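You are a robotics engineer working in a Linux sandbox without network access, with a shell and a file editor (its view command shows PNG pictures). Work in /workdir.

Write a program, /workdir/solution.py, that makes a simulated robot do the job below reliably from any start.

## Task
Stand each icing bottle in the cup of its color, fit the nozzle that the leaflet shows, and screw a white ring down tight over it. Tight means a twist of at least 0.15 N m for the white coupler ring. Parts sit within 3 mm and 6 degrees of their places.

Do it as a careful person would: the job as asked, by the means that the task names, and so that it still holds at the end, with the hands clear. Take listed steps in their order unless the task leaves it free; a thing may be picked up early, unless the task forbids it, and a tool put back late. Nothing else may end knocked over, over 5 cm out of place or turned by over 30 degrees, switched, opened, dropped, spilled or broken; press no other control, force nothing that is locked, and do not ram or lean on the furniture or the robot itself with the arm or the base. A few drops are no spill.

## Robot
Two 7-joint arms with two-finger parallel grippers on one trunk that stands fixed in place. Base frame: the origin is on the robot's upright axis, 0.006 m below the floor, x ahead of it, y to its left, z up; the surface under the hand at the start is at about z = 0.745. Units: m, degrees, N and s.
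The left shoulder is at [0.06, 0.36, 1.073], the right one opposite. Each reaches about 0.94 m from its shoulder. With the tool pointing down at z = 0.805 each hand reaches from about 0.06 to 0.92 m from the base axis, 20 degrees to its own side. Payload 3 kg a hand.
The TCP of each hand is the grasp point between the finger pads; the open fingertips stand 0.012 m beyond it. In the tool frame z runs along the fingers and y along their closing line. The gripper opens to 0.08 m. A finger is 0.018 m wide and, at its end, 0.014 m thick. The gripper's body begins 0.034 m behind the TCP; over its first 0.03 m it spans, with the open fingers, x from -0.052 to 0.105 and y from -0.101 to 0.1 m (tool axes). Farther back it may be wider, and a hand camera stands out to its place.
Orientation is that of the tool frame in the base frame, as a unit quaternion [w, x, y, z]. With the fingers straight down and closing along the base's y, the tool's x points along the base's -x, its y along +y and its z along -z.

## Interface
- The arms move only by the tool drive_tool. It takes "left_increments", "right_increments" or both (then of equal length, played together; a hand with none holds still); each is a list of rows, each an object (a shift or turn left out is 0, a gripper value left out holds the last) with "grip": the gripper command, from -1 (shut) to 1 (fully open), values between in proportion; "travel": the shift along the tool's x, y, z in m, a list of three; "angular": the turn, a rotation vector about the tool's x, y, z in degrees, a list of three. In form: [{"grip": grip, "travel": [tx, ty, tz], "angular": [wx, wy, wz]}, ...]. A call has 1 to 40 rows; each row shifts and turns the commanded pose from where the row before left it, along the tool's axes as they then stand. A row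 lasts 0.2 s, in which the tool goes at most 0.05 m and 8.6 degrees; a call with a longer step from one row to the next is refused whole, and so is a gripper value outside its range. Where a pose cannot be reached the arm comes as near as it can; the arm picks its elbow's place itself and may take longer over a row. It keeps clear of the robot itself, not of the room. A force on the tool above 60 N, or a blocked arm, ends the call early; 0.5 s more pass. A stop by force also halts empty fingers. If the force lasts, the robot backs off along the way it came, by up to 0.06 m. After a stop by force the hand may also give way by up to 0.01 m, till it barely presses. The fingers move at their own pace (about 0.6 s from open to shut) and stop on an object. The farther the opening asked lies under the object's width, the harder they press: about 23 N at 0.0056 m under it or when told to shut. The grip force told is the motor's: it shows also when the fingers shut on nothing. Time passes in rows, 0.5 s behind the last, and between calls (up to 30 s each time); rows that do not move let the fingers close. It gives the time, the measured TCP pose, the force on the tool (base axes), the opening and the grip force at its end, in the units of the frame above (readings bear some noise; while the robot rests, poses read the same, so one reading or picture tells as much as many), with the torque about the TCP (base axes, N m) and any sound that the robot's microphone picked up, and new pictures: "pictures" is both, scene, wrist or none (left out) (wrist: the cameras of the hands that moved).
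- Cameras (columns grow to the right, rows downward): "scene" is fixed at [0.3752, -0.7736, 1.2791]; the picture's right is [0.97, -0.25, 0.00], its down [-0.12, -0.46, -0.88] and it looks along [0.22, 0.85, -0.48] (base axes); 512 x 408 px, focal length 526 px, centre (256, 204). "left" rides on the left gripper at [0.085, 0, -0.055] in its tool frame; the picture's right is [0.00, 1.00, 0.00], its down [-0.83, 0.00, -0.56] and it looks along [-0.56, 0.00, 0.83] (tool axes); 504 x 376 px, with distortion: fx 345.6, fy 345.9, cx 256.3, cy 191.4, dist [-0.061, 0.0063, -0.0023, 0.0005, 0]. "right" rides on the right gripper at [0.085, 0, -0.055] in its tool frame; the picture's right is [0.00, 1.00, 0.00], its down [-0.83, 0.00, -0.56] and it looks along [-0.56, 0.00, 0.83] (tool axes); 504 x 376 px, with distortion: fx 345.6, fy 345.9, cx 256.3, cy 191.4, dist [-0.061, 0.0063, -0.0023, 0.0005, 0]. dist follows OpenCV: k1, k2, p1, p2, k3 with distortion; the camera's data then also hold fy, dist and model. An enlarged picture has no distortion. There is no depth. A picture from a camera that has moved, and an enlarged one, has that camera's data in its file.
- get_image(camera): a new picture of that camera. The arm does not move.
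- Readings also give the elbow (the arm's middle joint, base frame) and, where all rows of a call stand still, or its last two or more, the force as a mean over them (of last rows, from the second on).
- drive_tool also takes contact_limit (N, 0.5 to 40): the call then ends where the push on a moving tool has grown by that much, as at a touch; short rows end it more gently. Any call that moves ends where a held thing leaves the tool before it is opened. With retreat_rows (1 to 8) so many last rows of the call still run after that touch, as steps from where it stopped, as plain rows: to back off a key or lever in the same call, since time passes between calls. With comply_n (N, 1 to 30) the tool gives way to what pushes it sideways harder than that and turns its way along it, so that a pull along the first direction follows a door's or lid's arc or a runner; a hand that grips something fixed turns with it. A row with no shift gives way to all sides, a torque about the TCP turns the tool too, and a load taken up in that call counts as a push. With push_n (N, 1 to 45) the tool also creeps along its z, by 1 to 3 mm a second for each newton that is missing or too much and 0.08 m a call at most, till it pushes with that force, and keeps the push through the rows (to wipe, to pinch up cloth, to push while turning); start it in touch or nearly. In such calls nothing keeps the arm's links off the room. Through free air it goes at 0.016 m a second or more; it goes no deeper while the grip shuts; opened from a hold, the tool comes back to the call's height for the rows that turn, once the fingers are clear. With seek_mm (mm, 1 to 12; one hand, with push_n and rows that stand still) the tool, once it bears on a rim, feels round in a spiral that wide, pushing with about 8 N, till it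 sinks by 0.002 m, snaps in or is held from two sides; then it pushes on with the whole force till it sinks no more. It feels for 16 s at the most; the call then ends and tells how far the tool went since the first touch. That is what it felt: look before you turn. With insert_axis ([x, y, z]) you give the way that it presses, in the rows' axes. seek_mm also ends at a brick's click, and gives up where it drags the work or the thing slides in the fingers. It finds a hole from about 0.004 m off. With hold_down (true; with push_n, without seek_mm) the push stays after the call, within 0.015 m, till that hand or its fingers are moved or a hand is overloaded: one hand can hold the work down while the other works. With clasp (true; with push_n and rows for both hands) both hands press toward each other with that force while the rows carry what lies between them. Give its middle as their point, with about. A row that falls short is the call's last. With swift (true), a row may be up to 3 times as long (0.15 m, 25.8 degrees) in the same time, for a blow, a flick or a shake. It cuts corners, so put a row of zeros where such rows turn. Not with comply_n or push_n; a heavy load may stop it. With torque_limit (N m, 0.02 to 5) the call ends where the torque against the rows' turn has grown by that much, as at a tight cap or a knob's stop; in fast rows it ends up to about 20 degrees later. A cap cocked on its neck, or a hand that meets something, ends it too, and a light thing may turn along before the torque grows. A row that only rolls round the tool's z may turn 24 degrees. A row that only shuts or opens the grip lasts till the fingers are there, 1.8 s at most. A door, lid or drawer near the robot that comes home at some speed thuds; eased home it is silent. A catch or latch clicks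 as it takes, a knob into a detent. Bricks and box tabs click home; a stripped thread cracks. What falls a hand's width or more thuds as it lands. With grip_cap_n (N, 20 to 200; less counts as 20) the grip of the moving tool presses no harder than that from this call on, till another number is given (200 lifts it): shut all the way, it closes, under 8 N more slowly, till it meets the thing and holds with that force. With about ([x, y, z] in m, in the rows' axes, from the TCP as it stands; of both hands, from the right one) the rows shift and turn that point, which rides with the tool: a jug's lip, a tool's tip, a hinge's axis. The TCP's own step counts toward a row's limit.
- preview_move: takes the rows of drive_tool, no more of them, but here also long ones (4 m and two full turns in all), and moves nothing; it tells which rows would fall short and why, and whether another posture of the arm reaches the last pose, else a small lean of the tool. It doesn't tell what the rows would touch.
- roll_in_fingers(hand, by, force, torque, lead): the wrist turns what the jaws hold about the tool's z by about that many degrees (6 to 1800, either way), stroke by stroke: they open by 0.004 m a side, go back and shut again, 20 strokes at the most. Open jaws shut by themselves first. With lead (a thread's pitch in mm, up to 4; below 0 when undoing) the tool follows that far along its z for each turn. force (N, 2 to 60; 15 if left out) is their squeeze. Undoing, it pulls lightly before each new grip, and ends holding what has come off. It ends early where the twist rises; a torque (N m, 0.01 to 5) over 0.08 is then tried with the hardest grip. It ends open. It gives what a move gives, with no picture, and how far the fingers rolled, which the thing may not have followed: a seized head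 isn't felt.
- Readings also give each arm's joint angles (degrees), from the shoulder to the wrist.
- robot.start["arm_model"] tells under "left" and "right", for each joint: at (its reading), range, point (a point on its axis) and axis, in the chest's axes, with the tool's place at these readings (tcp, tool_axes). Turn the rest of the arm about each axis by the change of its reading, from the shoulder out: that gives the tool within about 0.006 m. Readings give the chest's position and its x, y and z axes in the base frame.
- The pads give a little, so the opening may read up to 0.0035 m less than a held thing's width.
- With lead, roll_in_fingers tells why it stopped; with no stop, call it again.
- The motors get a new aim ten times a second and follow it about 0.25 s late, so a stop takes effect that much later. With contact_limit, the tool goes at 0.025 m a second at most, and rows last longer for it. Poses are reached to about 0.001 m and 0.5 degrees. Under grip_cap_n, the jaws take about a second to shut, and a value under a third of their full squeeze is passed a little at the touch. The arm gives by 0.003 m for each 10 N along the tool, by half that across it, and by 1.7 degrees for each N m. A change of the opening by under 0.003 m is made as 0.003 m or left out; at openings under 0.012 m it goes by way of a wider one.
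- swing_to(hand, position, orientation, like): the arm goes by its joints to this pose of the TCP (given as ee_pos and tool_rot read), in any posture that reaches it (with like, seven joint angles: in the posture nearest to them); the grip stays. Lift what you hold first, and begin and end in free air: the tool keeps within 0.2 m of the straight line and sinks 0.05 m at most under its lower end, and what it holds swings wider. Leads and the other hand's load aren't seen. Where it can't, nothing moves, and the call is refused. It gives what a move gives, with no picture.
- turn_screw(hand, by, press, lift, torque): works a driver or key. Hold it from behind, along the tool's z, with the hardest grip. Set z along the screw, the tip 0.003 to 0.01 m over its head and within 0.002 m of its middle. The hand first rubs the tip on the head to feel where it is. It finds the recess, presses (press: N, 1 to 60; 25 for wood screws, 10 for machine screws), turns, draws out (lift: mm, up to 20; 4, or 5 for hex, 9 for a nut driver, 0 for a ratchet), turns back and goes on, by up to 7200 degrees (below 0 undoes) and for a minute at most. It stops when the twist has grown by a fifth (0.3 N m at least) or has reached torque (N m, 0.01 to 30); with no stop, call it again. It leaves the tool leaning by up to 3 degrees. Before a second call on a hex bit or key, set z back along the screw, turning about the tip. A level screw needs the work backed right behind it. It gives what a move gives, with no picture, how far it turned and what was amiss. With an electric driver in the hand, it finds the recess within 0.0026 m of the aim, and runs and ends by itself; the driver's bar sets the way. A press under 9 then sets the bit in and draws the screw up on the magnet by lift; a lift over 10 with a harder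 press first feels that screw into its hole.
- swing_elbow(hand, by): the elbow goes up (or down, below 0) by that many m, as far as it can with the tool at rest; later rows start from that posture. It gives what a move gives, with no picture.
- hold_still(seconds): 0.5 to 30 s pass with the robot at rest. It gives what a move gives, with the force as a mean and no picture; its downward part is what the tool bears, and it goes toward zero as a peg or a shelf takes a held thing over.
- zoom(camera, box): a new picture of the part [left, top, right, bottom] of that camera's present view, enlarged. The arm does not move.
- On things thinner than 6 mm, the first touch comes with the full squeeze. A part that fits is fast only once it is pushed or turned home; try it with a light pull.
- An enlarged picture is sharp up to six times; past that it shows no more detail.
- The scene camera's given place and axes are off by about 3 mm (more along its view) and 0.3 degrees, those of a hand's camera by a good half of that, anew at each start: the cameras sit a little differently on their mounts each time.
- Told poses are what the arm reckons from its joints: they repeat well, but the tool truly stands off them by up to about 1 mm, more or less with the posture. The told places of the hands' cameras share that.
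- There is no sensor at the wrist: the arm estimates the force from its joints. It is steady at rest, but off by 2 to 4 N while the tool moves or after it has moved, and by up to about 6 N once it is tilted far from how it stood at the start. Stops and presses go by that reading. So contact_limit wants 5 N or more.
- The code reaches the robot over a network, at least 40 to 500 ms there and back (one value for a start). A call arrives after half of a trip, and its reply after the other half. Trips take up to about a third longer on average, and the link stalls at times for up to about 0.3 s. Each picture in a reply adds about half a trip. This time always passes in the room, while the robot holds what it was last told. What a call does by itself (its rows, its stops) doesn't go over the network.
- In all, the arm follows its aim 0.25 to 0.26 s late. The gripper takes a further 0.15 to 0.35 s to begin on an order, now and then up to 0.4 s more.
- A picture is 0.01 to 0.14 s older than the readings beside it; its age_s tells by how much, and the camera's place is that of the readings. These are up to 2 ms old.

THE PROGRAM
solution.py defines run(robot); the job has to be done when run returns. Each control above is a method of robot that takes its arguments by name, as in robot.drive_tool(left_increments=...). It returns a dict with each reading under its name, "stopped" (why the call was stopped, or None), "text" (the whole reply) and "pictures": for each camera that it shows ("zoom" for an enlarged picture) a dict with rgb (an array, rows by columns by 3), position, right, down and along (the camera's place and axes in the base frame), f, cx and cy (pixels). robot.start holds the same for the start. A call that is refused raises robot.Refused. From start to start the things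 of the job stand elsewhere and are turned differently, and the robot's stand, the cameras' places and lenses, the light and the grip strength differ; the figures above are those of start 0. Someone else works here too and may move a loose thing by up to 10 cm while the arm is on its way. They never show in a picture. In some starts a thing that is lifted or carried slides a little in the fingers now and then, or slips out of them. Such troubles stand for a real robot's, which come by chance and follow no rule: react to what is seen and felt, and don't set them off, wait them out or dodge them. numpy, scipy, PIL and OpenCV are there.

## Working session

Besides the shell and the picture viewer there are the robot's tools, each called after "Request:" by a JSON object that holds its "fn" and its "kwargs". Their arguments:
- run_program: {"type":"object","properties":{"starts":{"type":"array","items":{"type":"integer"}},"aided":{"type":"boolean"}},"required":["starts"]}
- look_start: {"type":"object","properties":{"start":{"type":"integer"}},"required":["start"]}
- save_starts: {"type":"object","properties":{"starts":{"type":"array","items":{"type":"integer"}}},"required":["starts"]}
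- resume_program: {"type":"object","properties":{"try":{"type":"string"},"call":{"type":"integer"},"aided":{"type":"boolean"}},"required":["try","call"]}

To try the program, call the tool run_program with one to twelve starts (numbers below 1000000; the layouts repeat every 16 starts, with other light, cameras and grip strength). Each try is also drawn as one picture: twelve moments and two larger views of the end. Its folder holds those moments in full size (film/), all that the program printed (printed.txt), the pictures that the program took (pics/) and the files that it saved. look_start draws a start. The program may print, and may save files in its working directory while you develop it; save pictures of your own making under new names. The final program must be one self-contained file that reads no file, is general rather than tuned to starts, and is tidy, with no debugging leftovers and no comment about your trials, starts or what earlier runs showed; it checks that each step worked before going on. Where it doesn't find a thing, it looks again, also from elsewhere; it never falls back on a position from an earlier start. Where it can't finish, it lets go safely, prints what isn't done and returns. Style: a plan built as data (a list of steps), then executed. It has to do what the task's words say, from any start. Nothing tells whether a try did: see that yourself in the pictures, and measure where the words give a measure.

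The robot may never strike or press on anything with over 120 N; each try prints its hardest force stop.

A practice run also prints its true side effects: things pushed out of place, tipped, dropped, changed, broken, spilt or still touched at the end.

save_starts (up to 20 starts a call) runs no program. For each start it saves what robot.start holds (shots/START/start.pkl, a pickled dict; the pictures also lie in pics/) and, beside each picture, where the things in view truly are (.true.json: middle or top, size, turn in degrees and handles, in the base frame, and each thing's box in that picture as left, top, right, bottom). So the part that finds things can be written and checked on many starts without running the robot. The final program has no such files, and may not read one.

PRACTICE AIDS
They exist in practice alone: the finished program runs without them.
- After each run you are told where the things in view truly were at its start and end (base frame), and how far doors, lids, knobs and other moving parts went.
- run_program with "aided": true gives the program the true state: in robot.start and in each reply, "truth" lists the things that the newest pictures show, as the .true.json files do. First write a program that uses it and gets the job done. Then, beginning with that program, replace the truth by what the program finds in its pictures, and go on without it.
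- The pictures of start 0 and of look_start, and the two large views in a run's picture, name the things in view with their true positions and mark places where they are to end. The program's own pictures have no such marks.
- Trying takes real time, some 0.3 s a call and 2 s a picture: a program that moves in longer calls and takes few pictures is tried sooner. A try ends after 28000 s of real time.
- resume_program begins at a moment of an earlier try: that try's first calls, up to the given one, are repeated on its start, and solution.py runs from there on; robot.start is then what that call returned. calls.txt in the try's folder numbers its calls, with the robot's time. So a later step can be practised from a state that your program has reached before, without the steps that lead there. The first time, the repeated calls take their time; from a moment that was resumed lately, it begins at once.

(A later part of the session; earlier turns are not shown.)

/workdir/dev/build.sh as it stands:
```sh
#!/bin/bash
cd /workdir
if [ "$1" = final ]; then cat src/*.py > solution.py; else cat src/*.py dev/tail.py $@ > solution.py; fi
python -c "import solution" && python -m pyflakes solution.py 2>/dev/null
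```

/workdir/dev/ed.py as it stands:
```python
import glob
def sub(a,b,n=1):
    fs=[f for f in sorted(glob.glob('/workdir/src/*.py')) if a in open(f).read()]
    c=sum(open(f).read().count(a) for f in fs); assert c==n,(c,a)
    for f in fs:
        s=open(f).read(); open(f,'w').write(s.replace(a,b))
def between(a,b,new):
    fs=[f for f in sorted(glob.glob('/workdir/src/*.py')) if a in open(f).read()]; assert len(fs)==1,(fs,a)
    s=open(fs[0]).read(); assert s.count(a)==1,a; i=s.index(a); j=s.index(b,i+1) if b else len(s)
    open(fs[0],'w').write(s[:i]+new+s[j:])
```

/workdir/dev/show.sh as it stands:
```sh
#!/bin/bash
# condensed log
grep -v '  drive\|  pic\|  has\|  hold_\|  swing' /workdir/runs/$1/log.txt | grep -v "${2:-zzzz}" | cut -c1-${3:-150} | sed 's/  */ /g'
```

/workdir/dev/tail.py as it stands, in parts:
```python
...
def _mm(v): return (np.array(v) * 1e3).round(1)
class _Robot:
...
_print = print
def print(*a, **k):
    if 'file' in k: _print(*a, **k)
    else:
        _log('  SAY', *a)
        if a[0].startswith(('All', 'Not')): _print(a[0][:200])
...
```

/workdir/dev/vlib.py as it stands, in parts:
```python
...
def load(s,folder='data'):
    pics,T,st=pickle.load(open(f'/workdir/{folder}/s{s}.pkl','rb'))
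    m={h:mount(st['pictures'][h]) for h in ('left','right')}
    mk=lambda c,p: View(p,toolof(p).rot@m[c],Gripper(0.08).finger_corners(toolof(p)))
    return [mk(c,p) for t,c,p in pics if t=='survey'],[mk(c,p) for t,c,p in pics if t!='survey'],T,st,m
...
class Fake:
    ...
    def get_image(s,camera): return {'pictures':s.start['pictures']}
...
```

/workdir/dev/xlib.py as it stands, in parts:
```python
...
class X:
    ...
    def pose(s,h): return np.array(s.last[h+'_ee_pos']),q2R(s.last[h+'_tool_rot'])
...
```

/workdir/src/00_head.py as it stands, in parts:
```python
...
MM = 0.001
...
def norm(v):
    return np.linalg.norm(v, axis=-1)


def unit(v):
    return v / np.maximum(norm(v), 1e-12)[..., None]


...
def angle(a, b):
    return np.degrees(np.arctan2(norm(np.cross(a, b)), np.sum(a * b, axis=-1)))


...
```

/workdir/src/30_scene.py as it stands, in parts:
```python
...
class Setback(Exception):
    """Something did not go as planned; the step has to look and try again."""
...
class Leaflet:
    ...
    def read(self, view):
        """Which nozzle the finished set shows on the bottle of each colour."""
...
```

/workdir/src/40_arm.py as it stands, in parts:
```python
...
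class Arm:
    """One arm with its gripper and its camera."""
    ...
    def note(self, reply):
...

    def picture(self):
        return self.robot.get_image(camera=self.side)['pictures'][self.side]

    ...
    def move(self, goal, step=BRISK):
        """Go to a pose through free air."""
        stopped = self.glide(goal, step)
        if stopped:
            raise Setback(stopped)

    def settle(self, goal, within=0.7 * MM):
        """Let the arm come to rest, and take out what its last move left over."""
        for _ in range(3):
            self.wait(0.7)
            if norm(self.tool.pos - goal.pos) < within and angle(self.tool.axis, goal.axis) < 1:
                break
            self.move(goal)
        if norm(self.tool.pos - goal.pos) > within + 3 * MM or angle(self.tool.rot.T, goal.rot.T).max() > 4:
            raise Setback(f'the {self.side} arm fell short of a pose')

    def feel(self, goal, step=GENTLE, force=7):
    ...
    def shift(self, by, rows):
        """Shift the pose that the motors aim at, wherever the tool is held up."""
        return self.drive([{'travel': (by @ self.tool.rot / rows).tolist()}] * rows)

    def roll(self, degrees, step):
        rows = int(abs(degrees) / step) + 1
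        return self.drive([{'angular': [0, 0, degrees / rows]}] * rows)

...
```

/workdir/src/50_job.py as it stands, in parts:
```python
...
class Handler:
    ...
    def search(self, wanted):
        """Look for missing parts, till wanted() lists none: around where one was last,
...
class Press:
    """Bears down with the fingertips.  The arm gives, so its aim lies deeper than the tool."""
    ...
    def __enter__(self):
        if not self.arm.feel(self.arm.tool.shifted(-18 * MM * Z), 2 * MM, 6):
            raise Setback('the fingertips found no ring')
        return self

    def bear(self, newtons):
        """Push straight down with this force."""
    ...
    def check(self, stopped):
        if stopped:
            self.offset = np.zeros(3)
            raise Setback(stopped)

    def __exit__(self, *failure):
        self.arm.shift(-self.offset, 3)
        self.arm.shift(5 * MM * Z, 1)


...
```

```bash
cd /workdir; dev/show.sh 026_start106 'seen\|inhand\|turn z' 140 | head -70; grep '  has' runs/026_start106/log.txt | cut -c1-130
```

```text
 2 0.0 0 == survey
 30 34.6 10 table 0.7394 scale 1.003 [array([-0.7, -0.3, 2.5]), array([-0.8, -0.3, 3. ])]
 30 34.6 10 == read_leaflet
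 32 46.7 10 leaflet {'pink': 'gold', 'yellow': 'silver', 'green': 'blue'}
 32 46.7 10 == take_stock
 41 64.3 10 SETBACK no camera can get a view of the place
 41 64.3 13 walled ['gold nozzle', 'silver nozzle']
 41 64.3 13 == clear_caddy
 45 73.2 15 PICK gold nozzle right cost 7.49 pitch 60 lean 40 twist 100 open 52 at [ 696.1 -203.2 755.6] tilt 100
 56 95.9 15 PUT right cost 4.61 pitch 60 lean 33 twist -53 open 52 at [ 534.1 -115.8 763.5] tilt 27
 63 109.1 15 lower 0.5 aim [-0.8 -0.3] end [0.5 0.1 0.5]
 70 119.8 16 LOST 25 gold nozzle [ 532.5 -107.9 765.5] t27 m0.72 err[-5.5 23.1 5.5]/0
 70 119.8 16 NEW 25 gold nozzle [ 538.3 -131.2 759.2] t0 m0.64 err[ 0.3 -0.2 -0.8]/0
 70 119.8 16 == clear_caddy
 70 119.8 16 SETBACK no camera can get a view of the place
 70 119.8 16 SAY clear the caddy: no camera can get a view of the place
 70 119.8 16 == recover
 71 122.0 16 == clear_caddy
 71 122.0 16 SETBACK no camera can get a view of the place
 71 122.0 16 SAY clear the caddy: no camera can get a view of the place
 71 122.0 16 == recover
 72 123.6 16 == clear_caddy
 72 123.6 16 SETBACK no camera can get a view of the place
 72 123.6 16 SAY clear the caddy: no camera can get a view of the place
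 72 123.6 16 == recover
 73 125.2 16 == clear_caddy
 73 125.2 16 SETBACK no camera can get a view of the place
 73 125.2 16 SAY clear the caddy: no camera can get a view of the place
 73 125.2 16 == recover
 74 126.8 16 == clear_caddy
 74 126.8 16 SETBACK no camera can get a view of the place
 74 126.8 16 SAY clear the caddy: no camera can get a view of the place
 74 126.8 16 == recover
 75 128.5 16 == clear_caddy
 75 128.5 16 SETBACK no camera can get a view of the place
 75 128.5 16 SAY clear the caddy: no camera can get a view of the place
 75 128.5 16 == recover
 76 130.1 16 == clear_caddy
 76 130.1 16 SETBACK no camera can get a view of the place
 76 130.1 16 SAY clear the caddy: no camera can get a view of the place
 76 130.1 16 == recover
 77 131.7 16 == clear_caddy
 77 131.7 16 SETBACK no camera can get a view of the place
 77 131.7 16 SAY clear the caddy: no camera can get a view of the place
 77 131.7 16 == recover
 78 133.2 16 == clear_caddy
 78 133.2 16 SETBACK no camera can get a view of the place
 78 133.2 16 SAY clear the caddy: no camera can get a view of the place
 78 133.2 16 == recover
 79 134.8 16 == fit bottle pink
 85 148.2 16 PICK pink bottle left cost 0.03 pitch 0 lean 0 twist 115 open 76 at [715. 115.2 796.3] tilt 0
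 95 162.5 16 PUT left cost 0.02 pitch 0 lean 0 twist 107 open 76 at [636.8 54.8 799.2] tilt 0
 106 177.4 17 lower 0.9 aim [-0.7 1. ] end [ 0.1 -0.3 0.9]
 113 186.9 17 == fit bottle yellow
 117 194.5 17 PICK yellow bottle left cost 0.12 pitch 0 lean 0 twist 102 open 76 at [527. 335.6 795.9] tilt 0
 126 206.6 17 PUT left cost 0.11 pitch 0 lean 0 twist 56 open 76 at [648.8 -30. 799.7] tilt 0
 134 222.2 18 lower 1.3 aim [0.3 1.6] end [0.7 0.1 1.3]
 141 231.9 18 == fit bottle green
 145 237.8 18 PICK green bottle right cost 0.77 pitch 0 lean 0 twist 51 open 76 at [779.5 -77.9 795.9] tilt 0
 156 258.4 18 PUT right cost 0.07 pitch 0 lean 0 twist 22 open 76 at [ 664.3 -113.7 799. ] tilt 0
 161 264.8 18 lower 30.3 aim [0.5 0.6] end [ 1. 0.1 30.3]
 162 282.1 18 WRIGGLE [-0.6 -4.8 -2.7]
 162 282.1 19 PUT right cost 3.00 pitch 0 lean 0 twist 20 open 76 at [539.7 -24.4 795. ] tilt 0
 171 295.8 19 lower 3.3 aim [ 0. -0.6] end [0.7 0.4 3.3]
 178 305.6 19 == fit bottle green
 183 313.8 19 PICK green bottle right cost 0.07 pitch 0 lean 0 twist 50 open 76 at [544.7 -16.9 794.3] tilt 0
 192 326.9 20 PUT right cost 0.07 pitch 0 lean 0 twist 22 open 76 at [ 665.1 -113. 798.9] tilt 0
 196 333.5 20 SLID
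 196 333.5 20 PUT right cost 3.01 pitch 0 lean 0 twist 20 open 76 at [540.3 -23.5 794.9] tilt 0
 203 345.8 20 lower 2.4 aim [-0.6 -0.2] end [0.5 0.3 2.4]
  30   34.6    10   has pink cup [637.5  55.  753.2] t0 m0.48
  30   34.6    10   has yellow cup [650.9 -29.6 753.2] t0 m0.48
  30   34.6    10   has green cup [ 664.2 -113.7  753.2] t0 m0.47
  30   34.6    10   has yellow bottle [528.1 335.1 782. ] t0 m0.79 err[ 1.1 -0.9 -0. ]/0
  30   34.6    10   has pink bottle [715.9 114.3 783.7] t0 m0.73 err[ 0.9 -0.7  1.7]/0
  30   34.6    10   has green bottle [779.1 -78.1 783.1] t0 m0.59 err[ 0.1 -0.1  1.1]/0
  30   34.6    10   has white ring [ 551.  -312.1  746.5] t0 m0.75 err[-0.  -1.1 -0.5]/0
  30   34.6    10   has white ring [ 554.5 -178.4  746.5] t0 m0.68 err[ 0.5 -1.4 -0.5]/0
  30   34.6    10   has white ring [780.7   1.3 748.8] t0 m0.63 err[ 0.7 -0.7  1.8]/0
  30   34.6    10   has blue nozzle [ 745.9 -449.9  759.9] t0 m0.65 err[-0.1 -0.9 -0.1]/0
  30   34.6    10   has gold nozzle [ 698.5 -205.9  748. ] t100 m0.58 err[ 0.5 -0.9 -2. ]/101
  30   34.6    10   has silver nozzle [ 995.6 -333.5  760.7] t90 m0.56 err[ 340.6 -226.5   -3.3]/0
```

```bash
cd /workdir; for r in 113 102 104 111 124; do echo "# $r"; python - <<E
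import re
L=open('runs/026_start$r/log.txt').read().split('\n')
for i,l in enumerate(L):
    if 'TWIST' in l:
        t=[]; j=i
        while len(t)<7:
            j-=1
            if 'turn z' in L[j]: t.append(L[j].split(' T ')[1].split()[0])
        idle=[re.search(r'Tz (\S+)',x).group(1) for x in L[i-4:i]]
        print(l.split()[0],L[i-1].split()[4],' '.join(t[::-1]),'| idle',' '.join(idle),'|',l.split()[-1])
E
done; cat runs/026_start113/printed.txt | tail -30 | cut -c1-200; ls runs/026_start113 | grep -v pkl
```

```text
# 113
495 r 0.19 0.11 0.29 0.42 0.29 0.09 0.3 | idle 0.05 0.05 -0.06 -0.03 | 0.27
607 r 0.22 0.34 0.35 0.28 0.25 0.41 0.28 | idle 0.17 0.1 0.09 0.17 | 0.17
664 r 0.09 0.2 0.14 0.44 0.22 0.26 0.32 | idle 0.1 0.04 0.12 0.02 | 0.24
777 r 0.1 0.31 0.19 0.27 0.25 0.27 0.16 | idle 0.17 0.04 0.2 0.18 | 0.09
828 r 0.18 0.24 0.17 0.21 0.26 0.28 0.28 | idle 0.03 0.24 -0.04 0.1 | 0.17
879 r 0.18 0.44 0.46 0.45 0.31 0.24 0.24 | idle 0.13 0.1 0.1 0.13 | 0.20
# 102
465 l 0.1 0.44 0.21 0.22 0.5 0.6 0.34 | idle -0.05 -0.01 0.08 0.05 | 0.40
580 l 0.2 0.27 0.15 0.25 0.42 0.16 0.2 | idle -0.01 -0.05 0.09 -0.1 | 0.28
691 r 0.27 0.11 0.28 0.27 0.37 0.23 0.2 | idle 0.05 -0.12 -0.05 0.01 | 0.30
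# 104
644 l 0.01 0.28 0.23 0.28 0.12 0.2 0.14 | idle -0.08 -0.23 -0.24 -0.15 | 0.36
753 r 0.07 0.15 0.09 0.17 0.14 0.29 0.23 | idle -0.03 0.0 0.03 -0.07 | 0.23
861 r 0.28 0.03 0.29 0.2 0.17 0.26 0.16 | idle -0.04 0.0 -0.03 -0.08 | 0.24
# 111
424 l 0.19 0.26 0.5 0.25 0.38 0.38 0.36 | idle -0.09 -0.03 -0.05 -0.05 | 0.40
573 l 0.19 0.25 0.32 0.41 0.31 0.32 0.47 | idle -0.01 0.02 0.08 0.04 | 0.34
689 r 0.36 0.32 0.39 0.18 0.33 0.44 0.67 | idle 0.22 0.08 0.22 0.06 | 0.26
# 124
394 r 0.35 0.48 0.46 0.49 0.52 0.45 0.55 | idle 0.04 0.18 0.13 0.16 | 0.37
511 r 0.4 0.53 0.36 0.32 0.25 0.3 0.55 | idle 0.13 0.08 0.16 0.19 | 0.22
613 r 0.48 0.5 0.44 0.29 0.38 0.41 0.41 | idle 0.11 0.14 0.15 0.14 | 0.24
All done.
calls.txt
film
film.png
log.txt
pics
printed.txt
solution.py
```

```bash
cd /workdir; sed -n '776,779p' runs/026_start113/calls.txt | cut -c1-150; grep -n '^ 77[3-8]' runs/026_start113/log.txt | cut -c1-170; ls dev; python - <<E
import pickle
d=pickle.load(open(sorted(__import__('glob').glob('runs/026_start113/hand*.pkl'))[-1],'rb'))
for t in d['truth'][:12]: print(t)
E
```

```text
776 1108.8 s drive_tool
777 1110.2 s drive_tool
778 1111.3 s drive_tool
779 1113.3 s drive_tool
1032: 773 1104.8    34     drive r 1  [0.6589, -0.0982, 0.8415] F [2.6, 2.8, -0.8] Tz 0.13 w 0.0324 j [41, 37, -19, 102, 17, 43, -32] ey -0.21 
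1033: 774 1106.1    34     drive r 4  [0.6594, -0.0988, 0.8414] F [0.4, 1.6, -0.9] Tz 0.17 w 0.0324 j [45, 38, -23, 102, 21, 43, -10] ey -0.20 
1034: 775 1107.5    34     drive r 4  [0.6592, -0.0983, 0.8414] F [2.3, 1.2, -0.6] Tz 0.04 w 0.0324 j [48, 39, -27, 102, 24, 43, 11] ey -0.19 
1035: 776 1108.8    34     drive r 4  [0.6594, -0.0981, 0.8412] F [3.3, 2.5, -1.0] Tz 0.2 w 0.0324 j [52, 41, -32, 102, 29, 45, 32] ey -0.18 
1036: 777 1110.2    34     drive r 4  [0.6593, -0.0979, 0.8415] F [2.2, 1.1, -0.8] Tz 0.18 w 0.0324 j [55, 42, -35, 101, 33, 46, 54] ey -0.17 
1037: 777 1110.2    34   TWIST 0.09
1038: 778 1111.3    34     drive r 1  [0.6594, -0.0981, 0.8416] F [1.7, 0.9, -0.5] Tz 0.18 w 0.0504 j [55, 42, -35, 101, 33, 46, 54] ey -0.17 
build.sh
c1.py
e1.py
e10.py
e11.py
e2.py
e20.py
e3.py
e3b.py
e4.py
e5.py
e6.py
e7.py
e8.py
e9.py
ed.py
f1.py
f2.py
f3.py
g.py
h1.py
h2.py
m_scene0.png
m_scene1.png
meas.py
mont.py
montage.py
p1.py
p2.py
scr.py
show.sh
sum.sh
t1.py
t2.py
tail.py
truths.py
u1.py
v.png
v1.png
v1.py
v10.py
v11.py
v2.py
v3.py
v4.py
v5.py
v6.py
v7.py
v8.py
v9.py
vlib.py
w1.py
xlib.py
{'name': 'pink icing bottle', 'centre': [0.633, 0.071, 0.784], 'size': [0.05, 0.05, 0.087], 'yaw': -1.0, 'tilt': 0, 'foot_top_z': [0.741, 0.827]}
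{'name': 'gold star nozzle', 'centre': [0.633, 0.071, 0.839], 'size': [0.031, 0.031, 0.042], 'yaw': 104.0, 'tilt': 0, 'foot_top_z': [0.818, 0.86]}
{'name': 'yellow icing bottle', 'centre': [0.646, -0.014, 0.784], 'size': [0.05, 0.05, 0.087], 'yaw': -156.0, 'tilt': 0, 'foot_top_z': [0.741, 0.827]}
{'name': 'silver round nozzle', 'centre': [0.646, -0.014, 0.839], 'size': [0.031, 0.031, 0.042], 'yaw': 155.0, 'tilt': 0, 'foot_top_z': [0.818, 0.86]}
{'name': 'green icing bottle', 'centre': [0.659, -0.099, 0.784], 'size': [0.05, 0.05, 0.087], 'yaw': -131.0, 'tilt': 0, 'foot_top_z': [0.741, 0.827]}
{'name': 'blue ribbon nozzle', 'centre': [0.66, -0.098, 0.839], 'size': [0.031, 0.031, 0.042], 'yaw': 4.0, 'tilt': 0, 'foot_top_z': [0.818, 0.86]}
{'name': 'white coupler ring', 'centre': [0.633, 0.071, 0.816], 'size': [0.042, 0.042, 0.016], 'yaw': 98.0, 'tilt': 0, 'foot_top_z': [0.808, 0.824]}
{'name': 'white coupler ring', 'centre': [0.646, -0.014, 0.816], 'size': [0.042, 0.042, 0.016], 'yaw': -163.0, 'tilt': 0, 'foot_top_z': [0.808, 0.824]}
{'name': 'white coupler ring', 'centre': [0.658, -0.099, 0.89], 'size': [0.042, 0.042, 0.016], 'yaw': -45.0, 'tilt': 0, 'foot_top_z': [0.882, 0.898]}
{'name': 'nozzle peg board', 'centre': [0.773, -0.248, 0.746], 'size': [0.201, 0.06, 0.018], 'yaw': -81.0, 'tilt': 0, 'foot_top_z': [0.737, 0.755]}
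{'name': 'leaflet', 'centre': [0.894, 0.133, 0.87], 'size': [0.421, 0.193, 0.266], 'yaw': -76.0, 'tilt': 0, 'foot_top_z': [0.737, 1.003]}
```

```bash
cd /workdir; cat > dev/e30.py <<'E'

def run(robot):
    robot=_Robot(robot)
    arm=Arm.__new__(Arm); arm.robot=robot; arm.side='right'; arm.sign=-1; arm.note(robot.start)
    arm.shoulder=np.add(robot.start['chest position'], robot.start['arm_model']['right']['point'][0])
    spot=arm.tool.pos.copy()
    def yaws():
        T=robot.get_image(camera='right')['truth']
        T=[t for t in T if norm((np.array(t['centre'])-spot)[:2])<0.02]
        return {t['name'].split()[-1][0]:(t['yaw'],t['tilt']) for t in T}
    for newtons in (0,25,45,52):
        p=Press(arm,spot)
        if newtons: p.__enter__(); p.bear(newtons)
        a=yaws(); T=[]; F=[]
        for k in range(12):
            if newtons: p.bear(newtons)
            arm.roll(10,5.1); T.append(arm.torque[2]); F.append(arm.force[2]-p.idle[2])
        _print(newtons,'T %.3f sd %.3f F %.1f'%(np.mean(T),np.std(T),np.mean(F)),T,a,yaws())
        if newtons: p.__exit__()
E
dev/build.sh dev/e30.py
```

```text
(no output)
```

Request:
{"fn": "resume_program", "kwargs": {"try": "026_start113", "call": 773, "aided": true}}

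```text
start 113: the program crashed; ended at 1106 s after 1 calls; force stops 0; side effects: none; picture: runs/027_start113/film.png
truly, at the start (base frame, m): pink icing bottle middle [0.619, 0.355, 0.78], turned -11.0 degrees; gold star nozzle middle [0.698, -0.332, 0.758], turned 34.0 degrees; yellow icing bottle middle [0.758, -0.088, 0.78], turned 155.0 degrees; silver round nozzle middle [0.696, -0.186, 0.746], turned -113.0 degrees; green icing bottle middle [0.549, -0.119, 0.78], turned -145.0 degrees; blue ribbon nozzle middle [0.834, -0.191, 0.758], turned 34.0 degrees; white coupler ring middle [0.653, -0.197, 0.745], turned -114.0 degrees; white coupler ring middle [0.546, -0.197, 0.745], turned 4.0 degrees; white coupler ring middle [0.632, -0.373, 0.745], turned -76.0 degrees; leaflet middle [0.894, 0.133, 0.87], turned -76.0 degrees; nozzle peg board middle [0.773, -0.248, 0.746], turned -81.0 degrees
truly, at the end (base frame, m): pink icing bottle middle [0.633, 0.071, 0.784], turned -1.0 degrees; gold star nozzle middle [0.633, 0.071, 0.839], turned 104.0 degrees; yellow icing bottle middle [0.646, -0.014, 0.784], turned -156.0 degrees; silver round nozzle middle [0.646, -0.014, 0.839], turned 155.0 degrees; green icing bottle middle [0.659, -0.099, 0.784], turned -77.0 degrees; blue ribbon nozzle middle [0.659, -0.099, 0.839], turned 56.0 degrees; white coupler ring middle [0.633, 0.071, 0.816], turned 98.0 degrees; white coupler ring middle [0.646, -0.014, 0.816], turned -163.0 degrees; white coupler ring middle [0.659, -0.099, 0.816], turned 167.0 degrees; nozzle peg board middle [0.773, -0.248, 0.746], turned -81.0 degrees; leaflet middle [0.894, 0.133, 0.87], turned -76.0 degrees
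Traceback (most recent call last):
  File "solution.py", line 1847, in run
    p=Press(arm,spot)
  File "solution.py", line 1473, in __init__
    arm.settle(arm.upright(spot, -STROKE / 2))
    ~~~~~~~~~~^^^^^^^^^^^^^^^^^^^^^^^^^^^^^^^^
  File "solution.py", line 1018, in settle
    raise Setback(f'the {self.side} arm fell short of a pose')
<run_path>.Setback: the right arm fell short of a pose
```

```bash
cd /workdir; cat runs/027_start113/log.txt | cut -c1-200; cat runs/027_start113/calls.txt | tail -3; grep -n "def angle\b" -A4 src/00_head.py; grep -n '^ 76[0-9]\|^ 77[0-3]' runs/026_start113/log.txt | cut -c1-150 | tail -8
```

```text
   1 1106.0     1     hold_ l 0  [0.3599, 0.34, 1.1531] F [-0.6, -1.3, 0.4] Tz -0.1 w 0.0518 j [1, -48, 1, 148, 1, 80, 2] ey 0.36 
   1 1106.0     1   SETBACK the right arm fell short of a pose
772 1104.0 s drive_tool
773 1104.8 s drive_tool
774 1106.0 s hold_still
42:def angle(a, b):
43-    return np.degrees(np.arctan2(norm(np.cross(a, b)), np.sum(a * b, axis=-1)))
44-
45-
46-def angle_about(a, b, axis):
1025: 768 1099.1    34   turn z 824.1 T 0.25 F [-1.  -3.2 45.9] off [ 0.6 -2.1]
1026: 769 1100.5    34     drive r 4  [0.6595, -0.1003, 0.8361] F [-0.5, -1.2, 44.6] Tz 0.27 w 0.0324 j [36, 36, -13, 103, 13, 40, -55] ey -0.23 
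1027: 769 1100.5    34   turn z 824.1 T 0.27 F [-1.5 -2.2 47.8] off [ 0.3 -1.5]
1028: 770 1101.5    34     drive r 2  [0.6595, -0.1003, 0.8361] F [-1.0, -2.5, 43.1] Tz 0.25 w 0.0324 j [36, 36, -13, 103, 13, 40, -55] ey -0.23 
1029: 771 1102.8    34     drive r 4  [0.659, -0.0999, 0.8361] F [-2.6, 0.6, 44.7] Tz 0.16 w 0.0324 j [40, 37, -18, 103, 17, 40, -33] ey -0.22 
1030: 771 1102.8    34   turn z 824.1 T 0.16 F [-3.6 -0.4 47.9] off [-0.2 -1.1]
1031: 772 1104.0    34     drive r 3  [0.659, -0.0979, 0.8363] F [3.4, 1.9, 0.8] Tz 0.12 w 0.0324 j [41, 38, -19, 102, 18, 42, -33] ey -0.21 
1032: 773 1104.8    34     drive r 1  [0.6589, -0.0982, 0.8415] F [2.6, 2.8, -0.8] Tz 0.13 w 0.0324 j [41, 37, -19, 102, 17, 43, -32] ey -0.21 
```

```bash
cd /workdir/dev; python - <<'E'
from ed import *
sub("""            if norm(self.tool.pos - goal.pos) < within and angle(self.tool.axis, goal.axis) < 1:
                break
            self.move(goal)
        if norm(self.tool.pos - goal.pos) > within + 3 * MM or angle(self.tool.rot.T, goal.rot.T).max() > 4:
            raise Setback(f'the {self.side} arm fell short of a pose')
""","""            if self.is_at(goal, within, 1.2):
                return
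            self.move(goal)
        if not self.is_at(goal, within + 3 * MM, 4):
            raise Setback(f'the {self.side} arm fell short of a pose')
""")
sub("""    def picture(self):
""","""    def is_at(self, pose, distance, degrees):
        return norm(self.tool.pos - pose.pos) < distance and angle(self.tool.rot.T, pose.rot.T).max() < degrees

    def picture(self):
""")
E
cd ..; dev/build.sh dev/e30.py
```

```text
(no output)
```

Request:
{"fn": "resume_program", "kwargs": {"try": "026_start113", "call": 773, "aided": true}}

```text
start 113: the program ran to its end; ended at 1209 s after 98 calls; force stops 0; side effects: none; picture: runs/028_start113/film.png
truly, at the start (base frame, m): pink icing bottle middle [0.619, 0.355, 0.78], turned -11.0 degrees; gold star nozzle middle [0.698, -0.332, 0.758], turned 34.0 degrees; yellow icing bottle middle [0.758, -0.088, 0.78], turned 155.0 degrees; silver round nozzle middle [0.696, -0.186, 0.746], turned -113.0 degrees; green icing bottle middle [0.549, -0.119, 0.78], turned -145.0 degrees; blue ribbon nozzle middle [0.834, -0.191, 0.758], turned 34.0 degrees; white coupler ring middle [0.653, -0.197, 0.745], turned -114.0 degrees; white coupler ring middle [0.546, -0.197, 0.745], turned 4.0 degrees; white coupler ring middle [0.632, -0.373, 0.745], turned -76.0 degrees; leaflet middle [0.894, 0.133, 0.87], turned -76.0 degrees; nozzle peg board middle [0.773, -0.248, 0.746], turned -81.0 degrees
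truly, at the end (base frame, m): pink icing bottle middle [0.633, 0.071, 0.784], turned -1.0 degrees; gold star nozzle middle [0.633, 0.071, 0.839], turned 104.0 degrees; yellow icing bottle middle [0.646, -0.014, 0.784], turned -156.0 degrees; silver round nozzle middle [0.646, -0.014, 0.839], turned 155.0 degrees; green icing bottle middle [0.658, -0.098, 0.784], turned -75.0 degrees; blue ribbon nozzle middle [0.658, -0.098, 0.839], turned 59.0 degrees; white coupler ring middle [0.633, 0.071, 0.816], turned 98.0 degrees; white coupler ring middle [0.646, -0.014, 0.816], turned -163.0 degrees; white coupler ring middle [0.658, -0.098, 0.816], turned 170.0 degrees; nozzle peg board middle [0.773, -0.248, 0.746], turned -81.0 degrees; leaflet middle [0.894, 0.133, 0.87], turned -76.0 degrees
0 T 0.132 sd 0.078 F -0.1 [np.float64(0.19), np.float64(0.13), np.float64(-0.01), np.float64(0.07), np.float64(0.24), np.float64(0.21), np.float64(0.24), np.float64(0.06), np.float64(0.05), np.float64(0.19), np.float64(0.1), np.float64(0.12)] {'b': (-77.0, 0), 'n': (56.0, 0), 'r': (167.0, 0)} {'b': (-77.0, 0), 'n': (56.0, 0), 'r': (167.0, 0)}
25 T 0.228 sd 0.045 F 24.7 [np.float64(0.22), np.float64(0.21), np.float64(0.3), np.float64(0.25), np.float64(0.15), np.float64(0.29), np.float64(0.2), np.float64(0.17), np.float64(0.2), np.float64(0.27), np.float64(0.27), np.float64(0.21)] {'b': (-77.0, 0), 'n': (56.0, 0), 'r': (167.0, 0)} {'b': (163.0, 0), 'n': (-63.0, 0), 'r': (48.0, 0)}
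45 T 0.302 sd 0.079 F 45.5 [np.float64(0.33), np.float64(0.31), np.float64(0.22), np.float64(0.37), np.float64(0.26), np.float64(0.35), np.float64(0.19), np.float64(0.4), np.float64(0.23), np.float64(0.41), np.float64(0.37), np.float64(0.18)] {'b': (163.0, 0), 'n': (-63.0, 0), 'r': (48.0, 0)} {'b': (44.0, 0), 'n': (177.0, 0), 'r': (-72.0, 0)}
52 T 0.419 sd 0.062 F 51.3 [np.float64(0.4), np.float64(0.41), np.float64(0.38), np.float64(0.46), np.float64(0.35), np.float64(0.49), np.float64(0.41), np.float64(0.31), np.float64(0.56), np.float64(0.44), np.float64(0.4), np.float64(0.42)] {'b': (45.0, 0), 'n': (179.0, 0), 'r': (-71.0, 0)} {'b': (-75.0, 0), 'n': (59.0, 0), 'r': (170.0, 1)}
```

```bash
cd /workdir; grep '^ 7[2-5][0-9]' runs/026_start113/log.txt | grep 'turn z\|drive r 13\|drive r 20' | cut -c1-120; cat > dev/e31.py <<'E'

def run(robot):
    robot=_Robot(robot)
    arm=Arm.__new__(Arm); arm.robot=robot; arm.side='right'; arm.sign=-1; arm.note(robot.start)
    arm.shoulder=np.add(robot.start['chest position'], robot.start['arm_model']['right']['point'][0])
    spot=arm.tool.pos.copy()
    def yaws():
        T=robot.get_image(camera='right')['truth']
        T={t['name'].split()[-1][0]:t for t in T if norm((np.array(t['centre'])-spot)[:2])<0.02}
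        return 'b %d r-b %d n-b %d tilt %d %s'%(T['b']['yaw'],(T['r']['yaw']-T['b']['yaw'])%360,(T['n']['yaw']-T['b']['yaw'])%360,T['b']['tilt'],T['b']['centre'])
    _print(yaws())
    with Press(arm,spot) as p:
      for newtons in (10,15,20,25,30,35,40,45,50):
        T=[]; F=[]
        for k in range(3):
            p.bear(newtons)
            arm.roll(10,5.1); T.append(arm.torque[2]); F.append(arm.force-p.idle)
        _print(newtons,'T %.3f F %s'%(np.mean(T),np.mean(F,0).round(1)),yaws())
E
dev/build.sh dev/e31.py
```

```text
 726 1039.0    34     drive r 20  [0.6585, -0.1002, 0.8401] F [3.5, 2.2, 7.7] Tz 0.2 w 0.0324 j [55, 42, -35, 102, 32, 4
 726 1039.0    34   turn z 828.1 T 0.2 F [2.1 0.  8.3] off [-0.7 -1.4]
 729 1044.2    34     drive r 13  [0.6599, -0.0985, 0.847] F [2.0, 0.8, -0.5] Tz 0.12 w 0.0324 j [8, 36, 16, 102, -14, 4
 736 1055.7    34     drive r 20  [0.6581, -0.0995, 0.8373] F [2.1, -0.3, 13.5] Tz -0.01 w 0.0324 j [56, 42, -36, 102, 3
 736 1055.7    34   turn z 825.3 T -0.01 F [-0.3 -1.4 13.8] off [-1.1 -0.7]
 739 1060.9    34     drive r 13  [0.6593, -0.0992, 0.8444] F [0.9, 1.3, -1.0] Tz 0.08 w 0.0324 j [9, 36, 14, 103, -13, 
 748 1074.5    34     drive r 20  [0.6591, -0.1008, 0.8362] F [1.5, -1.1, 15.2] Tz -0.01 w 0.0324 j [58, 44, -38, 101, 3
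 748 1074.5    34   turn z 824.2 T -0.01 F [-1.  -2.1 15.3] off [-0.1 -2. ]
 751 1079.6    34     drive r 13  [0.6588, -0.0992, 0.8427] F [3.6, 0.6, -1.5] Tz 0.12 w 0.0324 j [10, 36, 13, 103, -12,
```

Request:
{"fn": "resume_program", "kwargs": {"try": "026_start113", "call": 751, "aided": true}}

```text
start 113: the program ran to its end; ended at 1168 s after 100 calls; force stops 0; side effects: none; picture: runs/029_start113/film.png
truly, at the start (base frame, m): pink icing bottle middle [0.619, 0.355, 0.78], turned -11.0 degrees; gold star nozzle middle [0.698, -0.332, 0.758], turned 34.0 degrees; yellow icing bottle middle [0.758, -0.088, 0.78], turned 155.0 degrees; silver round nozzle middle [0.696, -0.186, 0.746], turned -113.0 degrees; green icing bottle middle [0.549, -0.119, 0.78], turned -145.0 degrees; blue ribbon nozzle middle [0.834, -0.191, 0.758], turned 34.0 degrees; white coupler ring middle [0.653, -0.197, 0.745], turned -114.0 degrees; white coupler ring middle [0.546, -0.197, 0.745], turned 4.0 degrees; white coupler ring middle [0.632, -0.373, 0.745], turned -76.0 degrees; leaflet middle [0.894, 0.133, 0.87], turned -76.0 degrees; nozzle peg board middle [0.773, -0.248, 0.746], turned -81.0 degrees
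truly, at the end (base frame, m): pink icing bottle middle [0.633, 0.071, 0.784], turned -1.0 degrees; gold star nozzle middle [0.633, 0.071, 0.839], turned 104.0 degrees; yellow icing bottle middle [0.646, -0.014, 0.784], turned -156.0 degrees; silver round nozzle middle [0.646, -0.014, 0.839], turned 155.0 degrees; green icing bottle middle [0.659, -0.1, 0.784], turned -154.0 degrees; blue ribbon nozzle middle [0.659, -0.1, 0.839], turned -21.0 degrees; white coupler ring middle [0.633, 0.071, 0.816], turned 98.0 degrees; white coupler ring middle [0.646, -0.014, 0.816], turned -163.0 degrees; white coupler ring middle [0.659, -0.1, 0.816], turned 91.0 degrees; nozzle peg board middle [0.773, -0.248, 0.746], turned -81.0 degrees; leaflet middle [0.894, 0.133, 0.87], turned -76.0 degrees
b 75 r-b 259 n-b 133 tilt 0 [0.659, -0.099, 0.784]
10 T 0.120 F [-0.  -2.7  9.7] b 52 r-b 259 n-b 133 tilt 0 [0.658, -0.099, 0.784]
15 T 0.160 F [-0.6 -4.2 14.5] b 31 r-b 258 n-b 133 tilt 0 [0.658, -0.099, 0.784]
20 T 0.147 F [ 0.1 -3.6 20.7] b 9 r-b 256 n-b 133 tilt 0 [0.658, -0.099, 0.784]
25 T 0.247 F [-2.8 -5.5 24.8] b -19 r-b 255 n-b 133 tilt 0 [0.658, -0.098, 0.784]
30 T 0.327 F [-3.4 -4.1 30.2] b -47 r-b 254 n-b 133 tilt 0 [0.659, -0.098, 0.784]
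35 T 0.260 F [-1.6 -2.8 33.7] b -77 r-b 254 n-b 133 tilt 0 [0.66, -0.1, 0.784]
40 T 0.360 F [-3.8  0.2 39.8] b -99 r-b 246 n-b 133 tilt 0 [0.66, -0.1, 0.784]
45 T 0.457 F [-1.8  2.1 46.3] b -125 r-b 245 n-b 133 tilt 0 [0.659, -0.1, 0.784]
50 T 0.437 F [ 1.1  2.2 49.9] b -153 r-b 244 n-b 133 tilt 0 [0.659, -0.1, 0.784]
```

```bash
cd /workdir; grep -n "^CUP\|^BOTTLE\|^RING\|^NOZZLES" -A2 src/10_shapes.py | cut -c1-170; cat > dev/e32.py <<'E'

def bear(self, want):
    arm = self.arm
    for n in range(9):
        more = np.clip(want - (arm.force - self.idle), -14, 14)
        if abs(more[2]) < 2.5 and norm(more[:2]) < 4:
            return
        across = self.CREEP * more[2] * unit((arm.shoulder - arm.tool.pos) * (X + Y)) - self.GIVE_ACROSS * more
        off = (arm.tool.pos + across - self.spot) * (X + Y)
        across -= off * max(0, 1 - 5 * MM / norm(off))
        by = across * (X + Y) - self.GIVE * more * Z
        self.offset += by
        self.check(arm.shift(by, 2))
def run(robot):
    robot=_Robot(robot)
    arm=Arm.__new__(Arm); arm.robot=robot; arm.side='right'; arm.sign=-1; arm.note(robot.start)
    arm.shoulder=np.add(robot.start['chest position'], robot.start['arm_model']['right']['point'][0])
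    spot=arm.tool.pos.copy()
    def yaws():
        T=robot.get_image(camera='right')['truth']
        T={t['name'].split()[-1][0]:t for t in T if norm((np.array(t['centre'])-spot)[:2])<0.02}
        return 'b %d r-b %d tilt %d %s'%(T['b']['yaw'],(T['r']['yaw']-T['b']['yaw'])%360,T['b']['tilt'],T['b']['centre'])
    for want in ((0,0,45),(6,0,45),(-6,0,45),(0,6,45),(10,0,45),(-10,0,45),(0,10,45)):
      with Press(arm,spot) as p:
        T=[]; F=[]; p.bear(40)
        for k in range(12):
            bear(p,np.array(want))
            arm.roll(10,5.1); T.append(arm.torque[2]); F.append(arm.force-p.idle)
        _print(want,'T %.3f sd %.2f F %s'%(np.mean(T),np.std(T),np.mean(F,0).round(1)),_mm(arm.tool.pos-spot),yaws())
      _print('   ',yaws())
E
dev/build.sh dev/e32.py
```

```text
107:BOTTLE = Solid('bottle', (20, 59), [(23.5, 0), (25, 2), (25, 55.5), (14.9, 63.3, 'edge'), (15.6, 66),
108-                                    (15.7, 76.3), (9.55, 76.31), (9.55, 82.5), (8, 86.2), (6.8, 86.3, 'edge')])
109:RING = Solid('ring', (2, 15), [(20.85, 0), (20.85, 16, 'edge')],
110-             [(16.4, 0, 'edge'), (16.4, 13), (13.4, 13.01, 'edge'), (13.4, 16, 'edge')])
111:CUP = Solid('cup', (8, 15), [(26.3, 0), (26.31, 5.99), (31, 6, 'edge'), (31, 17, 'edge'), (30.6, 19.5)],
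112-            [(26.2, 0, 'edge'), (26.2, 17, 'edge'), (28.4, 19.5)])
113:NOZZLES = {'blue': nozzle_solid(5.8, (4.5, 42)),
114-           'gold': nozzle_solid(6.8, (5.5, 42, 'edge')),
115-           'silver': nozzle_solid(4.4, (3.6, 42, 'edge'))}
```

Request:
{"fn": "resume_program", "kwargs": {"try": "026_start113", "call": 751, "aided": true}}

```text
start 113: the program ran to its end; ended at 1332 s after 246 calls; force stops 0; side effects: none; picture: runs/030_start113/film.png
truly, at the start (base frame, m): pink icing bottle middle [0.619, 0.355, 0.78], turned -11.0 degrees; gold star nozzle middle [0.698, -0.332, 0.758], turned 34.0 degrees; yellow icing bottle middle [0.758, -0.088, 0.78], turned 155.0 degrees; silver round nozzle middle [0.696, -0.186, 0.746], turned -113.0 degrees; green icing bottle middle [0.549, -0.119, 0.78], turned -145.0 degrees; blue ribbon nozzle middle [0.834, -0.191, 0.758], turned 34.0 degrees; white coupler ring middle [0.653, -0.197, 0.745], turned -114.0 degrees; white coupler ring middle [0.546, -0.197, 0.745], turned 4.0 degrees; white coupler ring middle [0.632, -0.373, 0.745], turned -76.0 degrees; leaflet middle [0.894, 0.133, 0.87], turned -76.0 degrees; nozzle peg board middle [0.773, -0.248, 0.746], turned -81.0 degrees
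truly, at the end (base frame, m): pink icing bottle middle [0.633, 0.071, 0.784], turned -1.0 degrees; gold star nozzle middle [0.633, 0.071, 0.839], turned 104.0 degrees; yellow icing bottle middle [0.646, -0.014, 0.784], turned -156.0 degrees; silver round nozzle middle [0.646, -0.014, 0.839], turned 155.0 degrees; green icing bottle middle [0.659, -0.099, 0.784], turned 9.0 degrees; blue ribbon nozzle middle [0.658, -0.098, 0.839], turned 140.0 degrees; white coupler ring middle [0.633, 0.071, 0.816], turned 98.0 degrees; white coupler ring middle [0.646, -0.014, 0.816], turned -163.0 degrees; white coupler ring middle [0.659, -0.099, 0.816], turned -107.0 degrees; nozzle peg board middle [0.773, -0.248, 0.746], turned -81.0 degrees; leaflet middle [0.894, 0.133, 0.87], turned -76.0 degrees
(0, 0, 45) T 0.305 sd 0.04 F [ 0.2 -1.5 45. ] [-1.8 -2.4 -7. ] b -30 r-b 245 tilt 0 [0.658, -0.1, 0.784]
    b -30 r-b 244 tilt 0 [0.659, -0.098, 0.784]
(6, 0, 45) T 0.326 sd 0.05 F [ 4.5 -0.4 44.8] [-1.3 -2.2 -6.6] b -149 r-b 244 tilt 0 [0.658, -0.1, 0.784]
    b -149 r-b 244 tilt 0 [0.659, -0.099, 0.784]
(-6, 0, 45) T 0.387 sd 0.06 F [-4.5 -2.2 45.3] [ 1.6 -5.4 -6.8] b 105 r-b 244 tilt 0 [0.659, -0.099, 0.784]
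    b 103 r-b 245 tilt 0 [0.659, -0.099, 0.784]
(0, 6, 45) T 0.312 sd 0.08 F [ 0.5  0.3 44.7] [-1.1 -4.7 -6.9] b -4 r-b 244 tilt 0 [0.659, -0.098, 0.784]
    b -4 r-b 245 tilt 0 [0.659, -0.099, 0.784]
(10, 0, 45) T 0.336 sd 0.09 F [ 8.7 -0.8 45.6] [-2.4 -1.3 -6.1] b -122 r-b 244 tilt 2 [0.657, -0.1, 0.785]
    b -123 r-b 245 tilt 0 [0.658, -0.099, 0.784]
(-10, 0, 45) T 0.399 sd 0.09 F [-8.  -3.  45.4] [ 2.  -5.  -6.8] b 127 r-b 244 tilt 0 [0.66, -0.099, 0.784]
    b 126 r-b 244 tilt 0 [0.659, -0.099, 0.784]
(0, 10, 45) T 0.357 sd 0.07 F [ 0.6  7.3 44.9] [ 0.  -2.7 -6.5] b 9 r-b 245 tilt 0 [0.659, -0.1, 0.784]
    b 9 r-b 244 tilt 0 [0.659, -0.099, 0.784]
```

```bash
cd /workdir; python - <<'E'
import re,pickle,numpy as np
for r in (113,102,104,106,111,124):
    L=open(f'runs/026_start{r}/log.txt').read().split('\n'); ph=''; out=[]
    for l in L:
        if ' == ' in l: ph=l.split('== ')[1]
        m=re.search(r'(drive|swing) l .* j (\[.*\]) ey (\S+)',l)
        if m and float(m.group(3))>0.40: out.append((float(m.group(3)),l.split()[0],ph,m.group(2)))
    F=pickle.load(open(f'runs/026_start{r}/scene.pkl','rb'))['fixed']; W=F[(F[:,2]>1.1)&(F[:,1]>0.3)]
    print(r,'wall',[round(W[abs(W[:,0]-x)<0.03][:,1].max(initial=0),2) for x in (0.3,0.4,0.6,0.8)])
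    seen=set()
    for o in sorted(out)[::-1]:
        if o[2] not in seen: seen.add(o[2]); print('   ',*o)
E
```

```text
113 wall [np.float64(0.59), np.float64(0.61), np.float64(0.64), np.float64(0.67)]
    0.42 65 fit bottle pink [-20, 31, 19, 123, -21, 28, -134]
102 wall [np.float64(0.68), np.float64(0.69), np.float64(0.73), np.float64(0.76)]
    0.44 433 tighten pink [-31, 42, 52, 113, -45, 47, -161]
    0.42 170 fit nozzle pink [37, -21, -28, 130, -10, 68, 15]
104 wall [np.float64(0.66), np.float64(0.68), np.float64(0.69), np.float64(0.7)]
    0.42 611 tighten pink [-31, 37, 57, 125, -49, 43, -157]
    0.41 262 fit bottle pink [-17, 23, 10, 134, -11, 22, -147]
106 wall [np.float64(0.57), np.float64(0.59), np.float64(0.62), np.float64(0.66)]
111 wall [np.float64(0.68), np.float64(0.7), np.float64(0.73), np.float64(0.77)]
    0.45 425 tighten pink [-36, 38, 52, 119, -44, 44, -135]
    0.42 99 fit bottle green [36, -21, -27, 130, -10, 68, 14]
124 wall [np.float64(0.54), np.float64(0.54), np.float64(0.54), np.float64(0.53)]
```

```bash
cd /workdir; python - <<'E'
import json,glob,numpy as np
R=[]
for s in list(range(32))+[33,40,42,44]:
    T={}
    for f in glob.glob(f'shots/{s}/**/*.true.json',recursive=True):
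        d=json.load(open(f)); d=d if isinstance(d,list) else d.get('things',d)
        for t in d: T[(t['name'],tuple(t['centre']))]=t
    for (n,c),t in T.items():
        if n.split()[-1] in('bottle','nozzle','ring'):
            R.append((min(np.hypot(c[0]-0.06,c[1]-y) for y in(0.36,-0.36)),s,n,c))
R.sort(); 
for r in R[-6:]+R[:3]: print(r)
C=np.array([r[3] for r in R]); print(C.min(0),C.max(0))
E
cat src/00_head.py | head -32; dev/show.sh 026_start102 'seen\|inhand\|turn z\|SAY' 140 | grep -B3 -A2 'no longer'
```

```text
(np.float64(0.8225034954333021), 6, 'white coupler ring', (0.816, 0.036, 0.749))
(np.float64(0.8225034954333021), 22, 'white coupler ring', (0.816, 0.036, 0.749))
(np.float64(0.8372837034124098), 15, 'white coupler ring', (0.87, -0.148, 0.749))
(np.float64(0.8372837034124098), 31, 'white coupler ring', (0.87, -0.148, 0.749))
(np.float64(0.8419239870677162), 6, 'blue ribbon nozzle', (0.854, -0.08, 0.763))
(np.float64(0.8419239870677162), 22, 'blue ribbon nozzle', (0.854, -0.08, 0.763))
(np.float64(0.2829310870159022), 2, 'white coupler ring', (0.339, -0.313, 0.747))
(np.float64(0.2829310870159022), 18, 'white coupler ring', (0.339, -0.313, 0.747))
(np.float64(0.331074009852782), 14, 'silver round nozzle', (0.389, -0.323, 0.754))
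[ 0.339 -0.607  0.741] [0.87  0.429 0.789]
"""Icing set: stand each bottle in its cup, fit its nozzle, screw a ring down tight.

All parts are solids of revolution.  They are found, in any pose, by matching their
outlines to the edges in several pictures of the hand cameras.  The job is a list of
steps (see make_plan); each step looks before it acts, checks what came of it, and is
taken up again if a part was moved, slid in the fingers or fell.

Lengths are in metres and angles in degrees, unless a table of sizes says millimetres.
"""
import itertools
from collections import Counter, namedtuple
from contextlib import suppress
from copy import copy
from dataclasses import dataclass, replace
from functools import partial

import cv2
import numpy as np
from scipy import ndimage
from scipy.spatial import cKDTree
from scipy.spatial.transform import Rotation

MM = 0.001
X, Y, Z = np.eye(3)
DOWN = np.diag([-1.0, 1.0, -1.0])  # tool axes with the fingers straight down


# ------------------------------------------------------------------------ geometry

def norm(v):
    return np.linalg.norm(v, axis=-1)

 270 457.7 20 lower 0.3 aim [-0.3 -0.7] end [ 0.8 -0.6 0.3]
 276 466.6 20 == fit nozzle green
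 282 478.1 21 PICK blue nozzle right cost 5.05 pitch 24 lean 24 twist 51 open 54 at [851.3 -81.5 759.2] tilt 0
 286 483.5 21 SETBACK the blue nozzle is no longer where it was
 286 483.5 21 == recover
 287 485.6 21 == fit nozzle green
 292 492.1 22 PICK blue nozzle right cost 5.08 pitch 24 lean 24 twist 51 open 54 at [852.5 -81.4 758.4] tilt 0
 296 498.4 22 SETBACK the blue nozzle is no longer where it was
 296 498.4 22 == recover
 297 500.5 22 == fit nozzle green
```

```bash
cd /workdir; grep -A12 '^ 276.*== fit' runs/026_start102/log.txt | grep 'pic\|blue' | cut -c1-150;  grep 'seen.*blue' runs/026_start102/log.txt | cut -c1-150 | head -5; ls runs/026_start102/pics | sed -n '141,150p'; sed -n '/^def refine/,/^class Search/p' src/20_vision.py
```

```text
 280  474.9    20     pic 71
 282  478.1    20     pic 72
 282  478.1    20   seen 72 blue nozzle [854.1 -80.7 764.3] t0 m0.64 err[ 0.1 -0.7  1.3]/0 d [ 0.4 -0.8 -0.5]
 282  478.1    21   PICK blue nozzle right cost 5.05 pitch 24 lean 24 twist 51 open 54 at [851.3 -81.5 759.2] tilt 0
 286  483.5    21     pic 73
  61  103.9     8   seen 23 blue nozzle [854.4 -80.8 763.9] t0 m0.64 err[ 0.4 -0.8  0.9]/0 d [-1.4  0.   2.8]
  65  112.8    11   seen 25 blue nozzle [853.7 -79.9 764.8] t0 m0.55 err[-0.3  0.1  1.8]/0 d [-0.7  0.9  0.9]
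 282  478.1    20   seen 72 blue nozzle [854.1 -80.7 764.3] t0 m0.64 err[ 0.1 -0.7  1.3]/0 d [ 0.4 -0.8 -0.5]
 292  492.1    21   seen 75 blue nozzle [855.3 -80.7 763.6] t0 m0.62 err[ 1.3 -0.7  0.6]/0 d [ 1.2  0.  -0.8]
 302  506.0    22   seen 78 blue nozzle [854.9 -80.7 763.8] t0 m0.62 err[ 0.9 -0.7  0.8]/0 d [-0.4 -0.1  0.2]
308_left.json
308_left.png
316_left.json
316_left.png
318_left.json
318_left.png
323_right.json
323_right.png
325_right.json
325_right.png
def refine(thing, views, freedom=ANY_POSE, others=(), spans=(2.5, 1.6, 1.0, 0.7), axes=np.eye(3)):
    """Pull a thing's outline onto the edges of the views, seeking them spans mm away."""
    thing = replace(thing, match=0.0)
    allowed = np.array(freedom) * np.repeat([MM, np.radians(1), 0.01], [3, 3, 1])
    others = [o for o in others if norm(o.middle - thing.middle) < 0.15]
    moved = np.zeros(7)
    for span in spans:
        outlines = [(view, *visible_outline(thing, view, others)) for view in views]
        outlines = [(view, thing.nominal(points), tangents @ thing.pose.rot)
                    for view, points, tangents in outlines if len(points) > 8]
        if not outlines:
            return replace(thing, match=0.0)
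        for _ in range(2):
            rows, offsets, merits = [], [], []
            for view, points, tangents in outlines:
                points, tiny = thing.pose.world(points * thing.scale), 1e-5
                pixels = view.project(points)
                normals = 1j * (view.project(points + tiny * tangents @ thing.pose.rot.T) - pixels)
                normals /= abs(normals) + 1e-12
                rates = view.project(points[:, None] + tiny * np.eye(3)) - pixels[:, None]
                rates = (rates * np.conj(normals[:, None])).real / tiny
                lever = points - thing.middle
                rows.append(np.c_[rates @ axes, np.cross(lever, rates) @ axes, np.sum(lever * rates, 1)])
                offset, merit = view.nearest_edges(
                    pixels, normals, max(span * MM / view.grain(thing.middle), 0.8))
                offsets.append(offset)
                merits.append(merit)
            rows, offsets, merits = map(np.concatenate, (rows, offsets, merits))
            rows = rows * allowed
            weighted = rows.T * merits * 0.2
            step = np.linalg.solve(weighted @ rows + np.eye(7), weighted @ offsets - moved)
            moved += step
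            step *= allowed
            middle = thing.middle + axes @ step[:3]
            rot = Rotation.from_rotvec(axes @ step[3:6]).as_matrix() @ thing.pose.rot
            thing.scale *= 1 + step[6]
            thing.pose = Pose(middle - rot[:, 2] * thing.scale * thing.shape.height / 2, rot)
            thing.match = merits.sum() / (len(merits) + 8)
    return thing


class Search:
```

```bash
cd /workdir; ls runs/026_start102/pics | grep '^28[0-9].*png'; python - <<'E'
import cv2,numpy as np
ims=[cv2.imread(f'runs/026_start102/pics/{n}_right.png') for n in (282,286)]
cv2.imwrite('dev/v.png',np.hstack(ims))
E
```

```text
283_left.png
285_left.png
288_left.png[ WARN:0@0.009] global loadsave.cpp:275 findDecoder imread_('runs/026_start102/pics/282_right.png'): can't open/read file: check file path/integrity
[ WARN:0@0.009] global loadsave.cpp:275 findDecoder imread_('runs/026_start102/pics/286_right.png'): can't open/read file: check file path/integrity
Traceback (most recent call last):
  File "<stdin>", line 3, in <module>
cv2.error: OpenCV(4.12.0) :-1: error: (-5:Bad argument) in function 'imwrite'
> Overload resolution failed:
>  - img data type = object is not supported
>  - Expected Ptr<cv::UMat> for argument 'img'
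```

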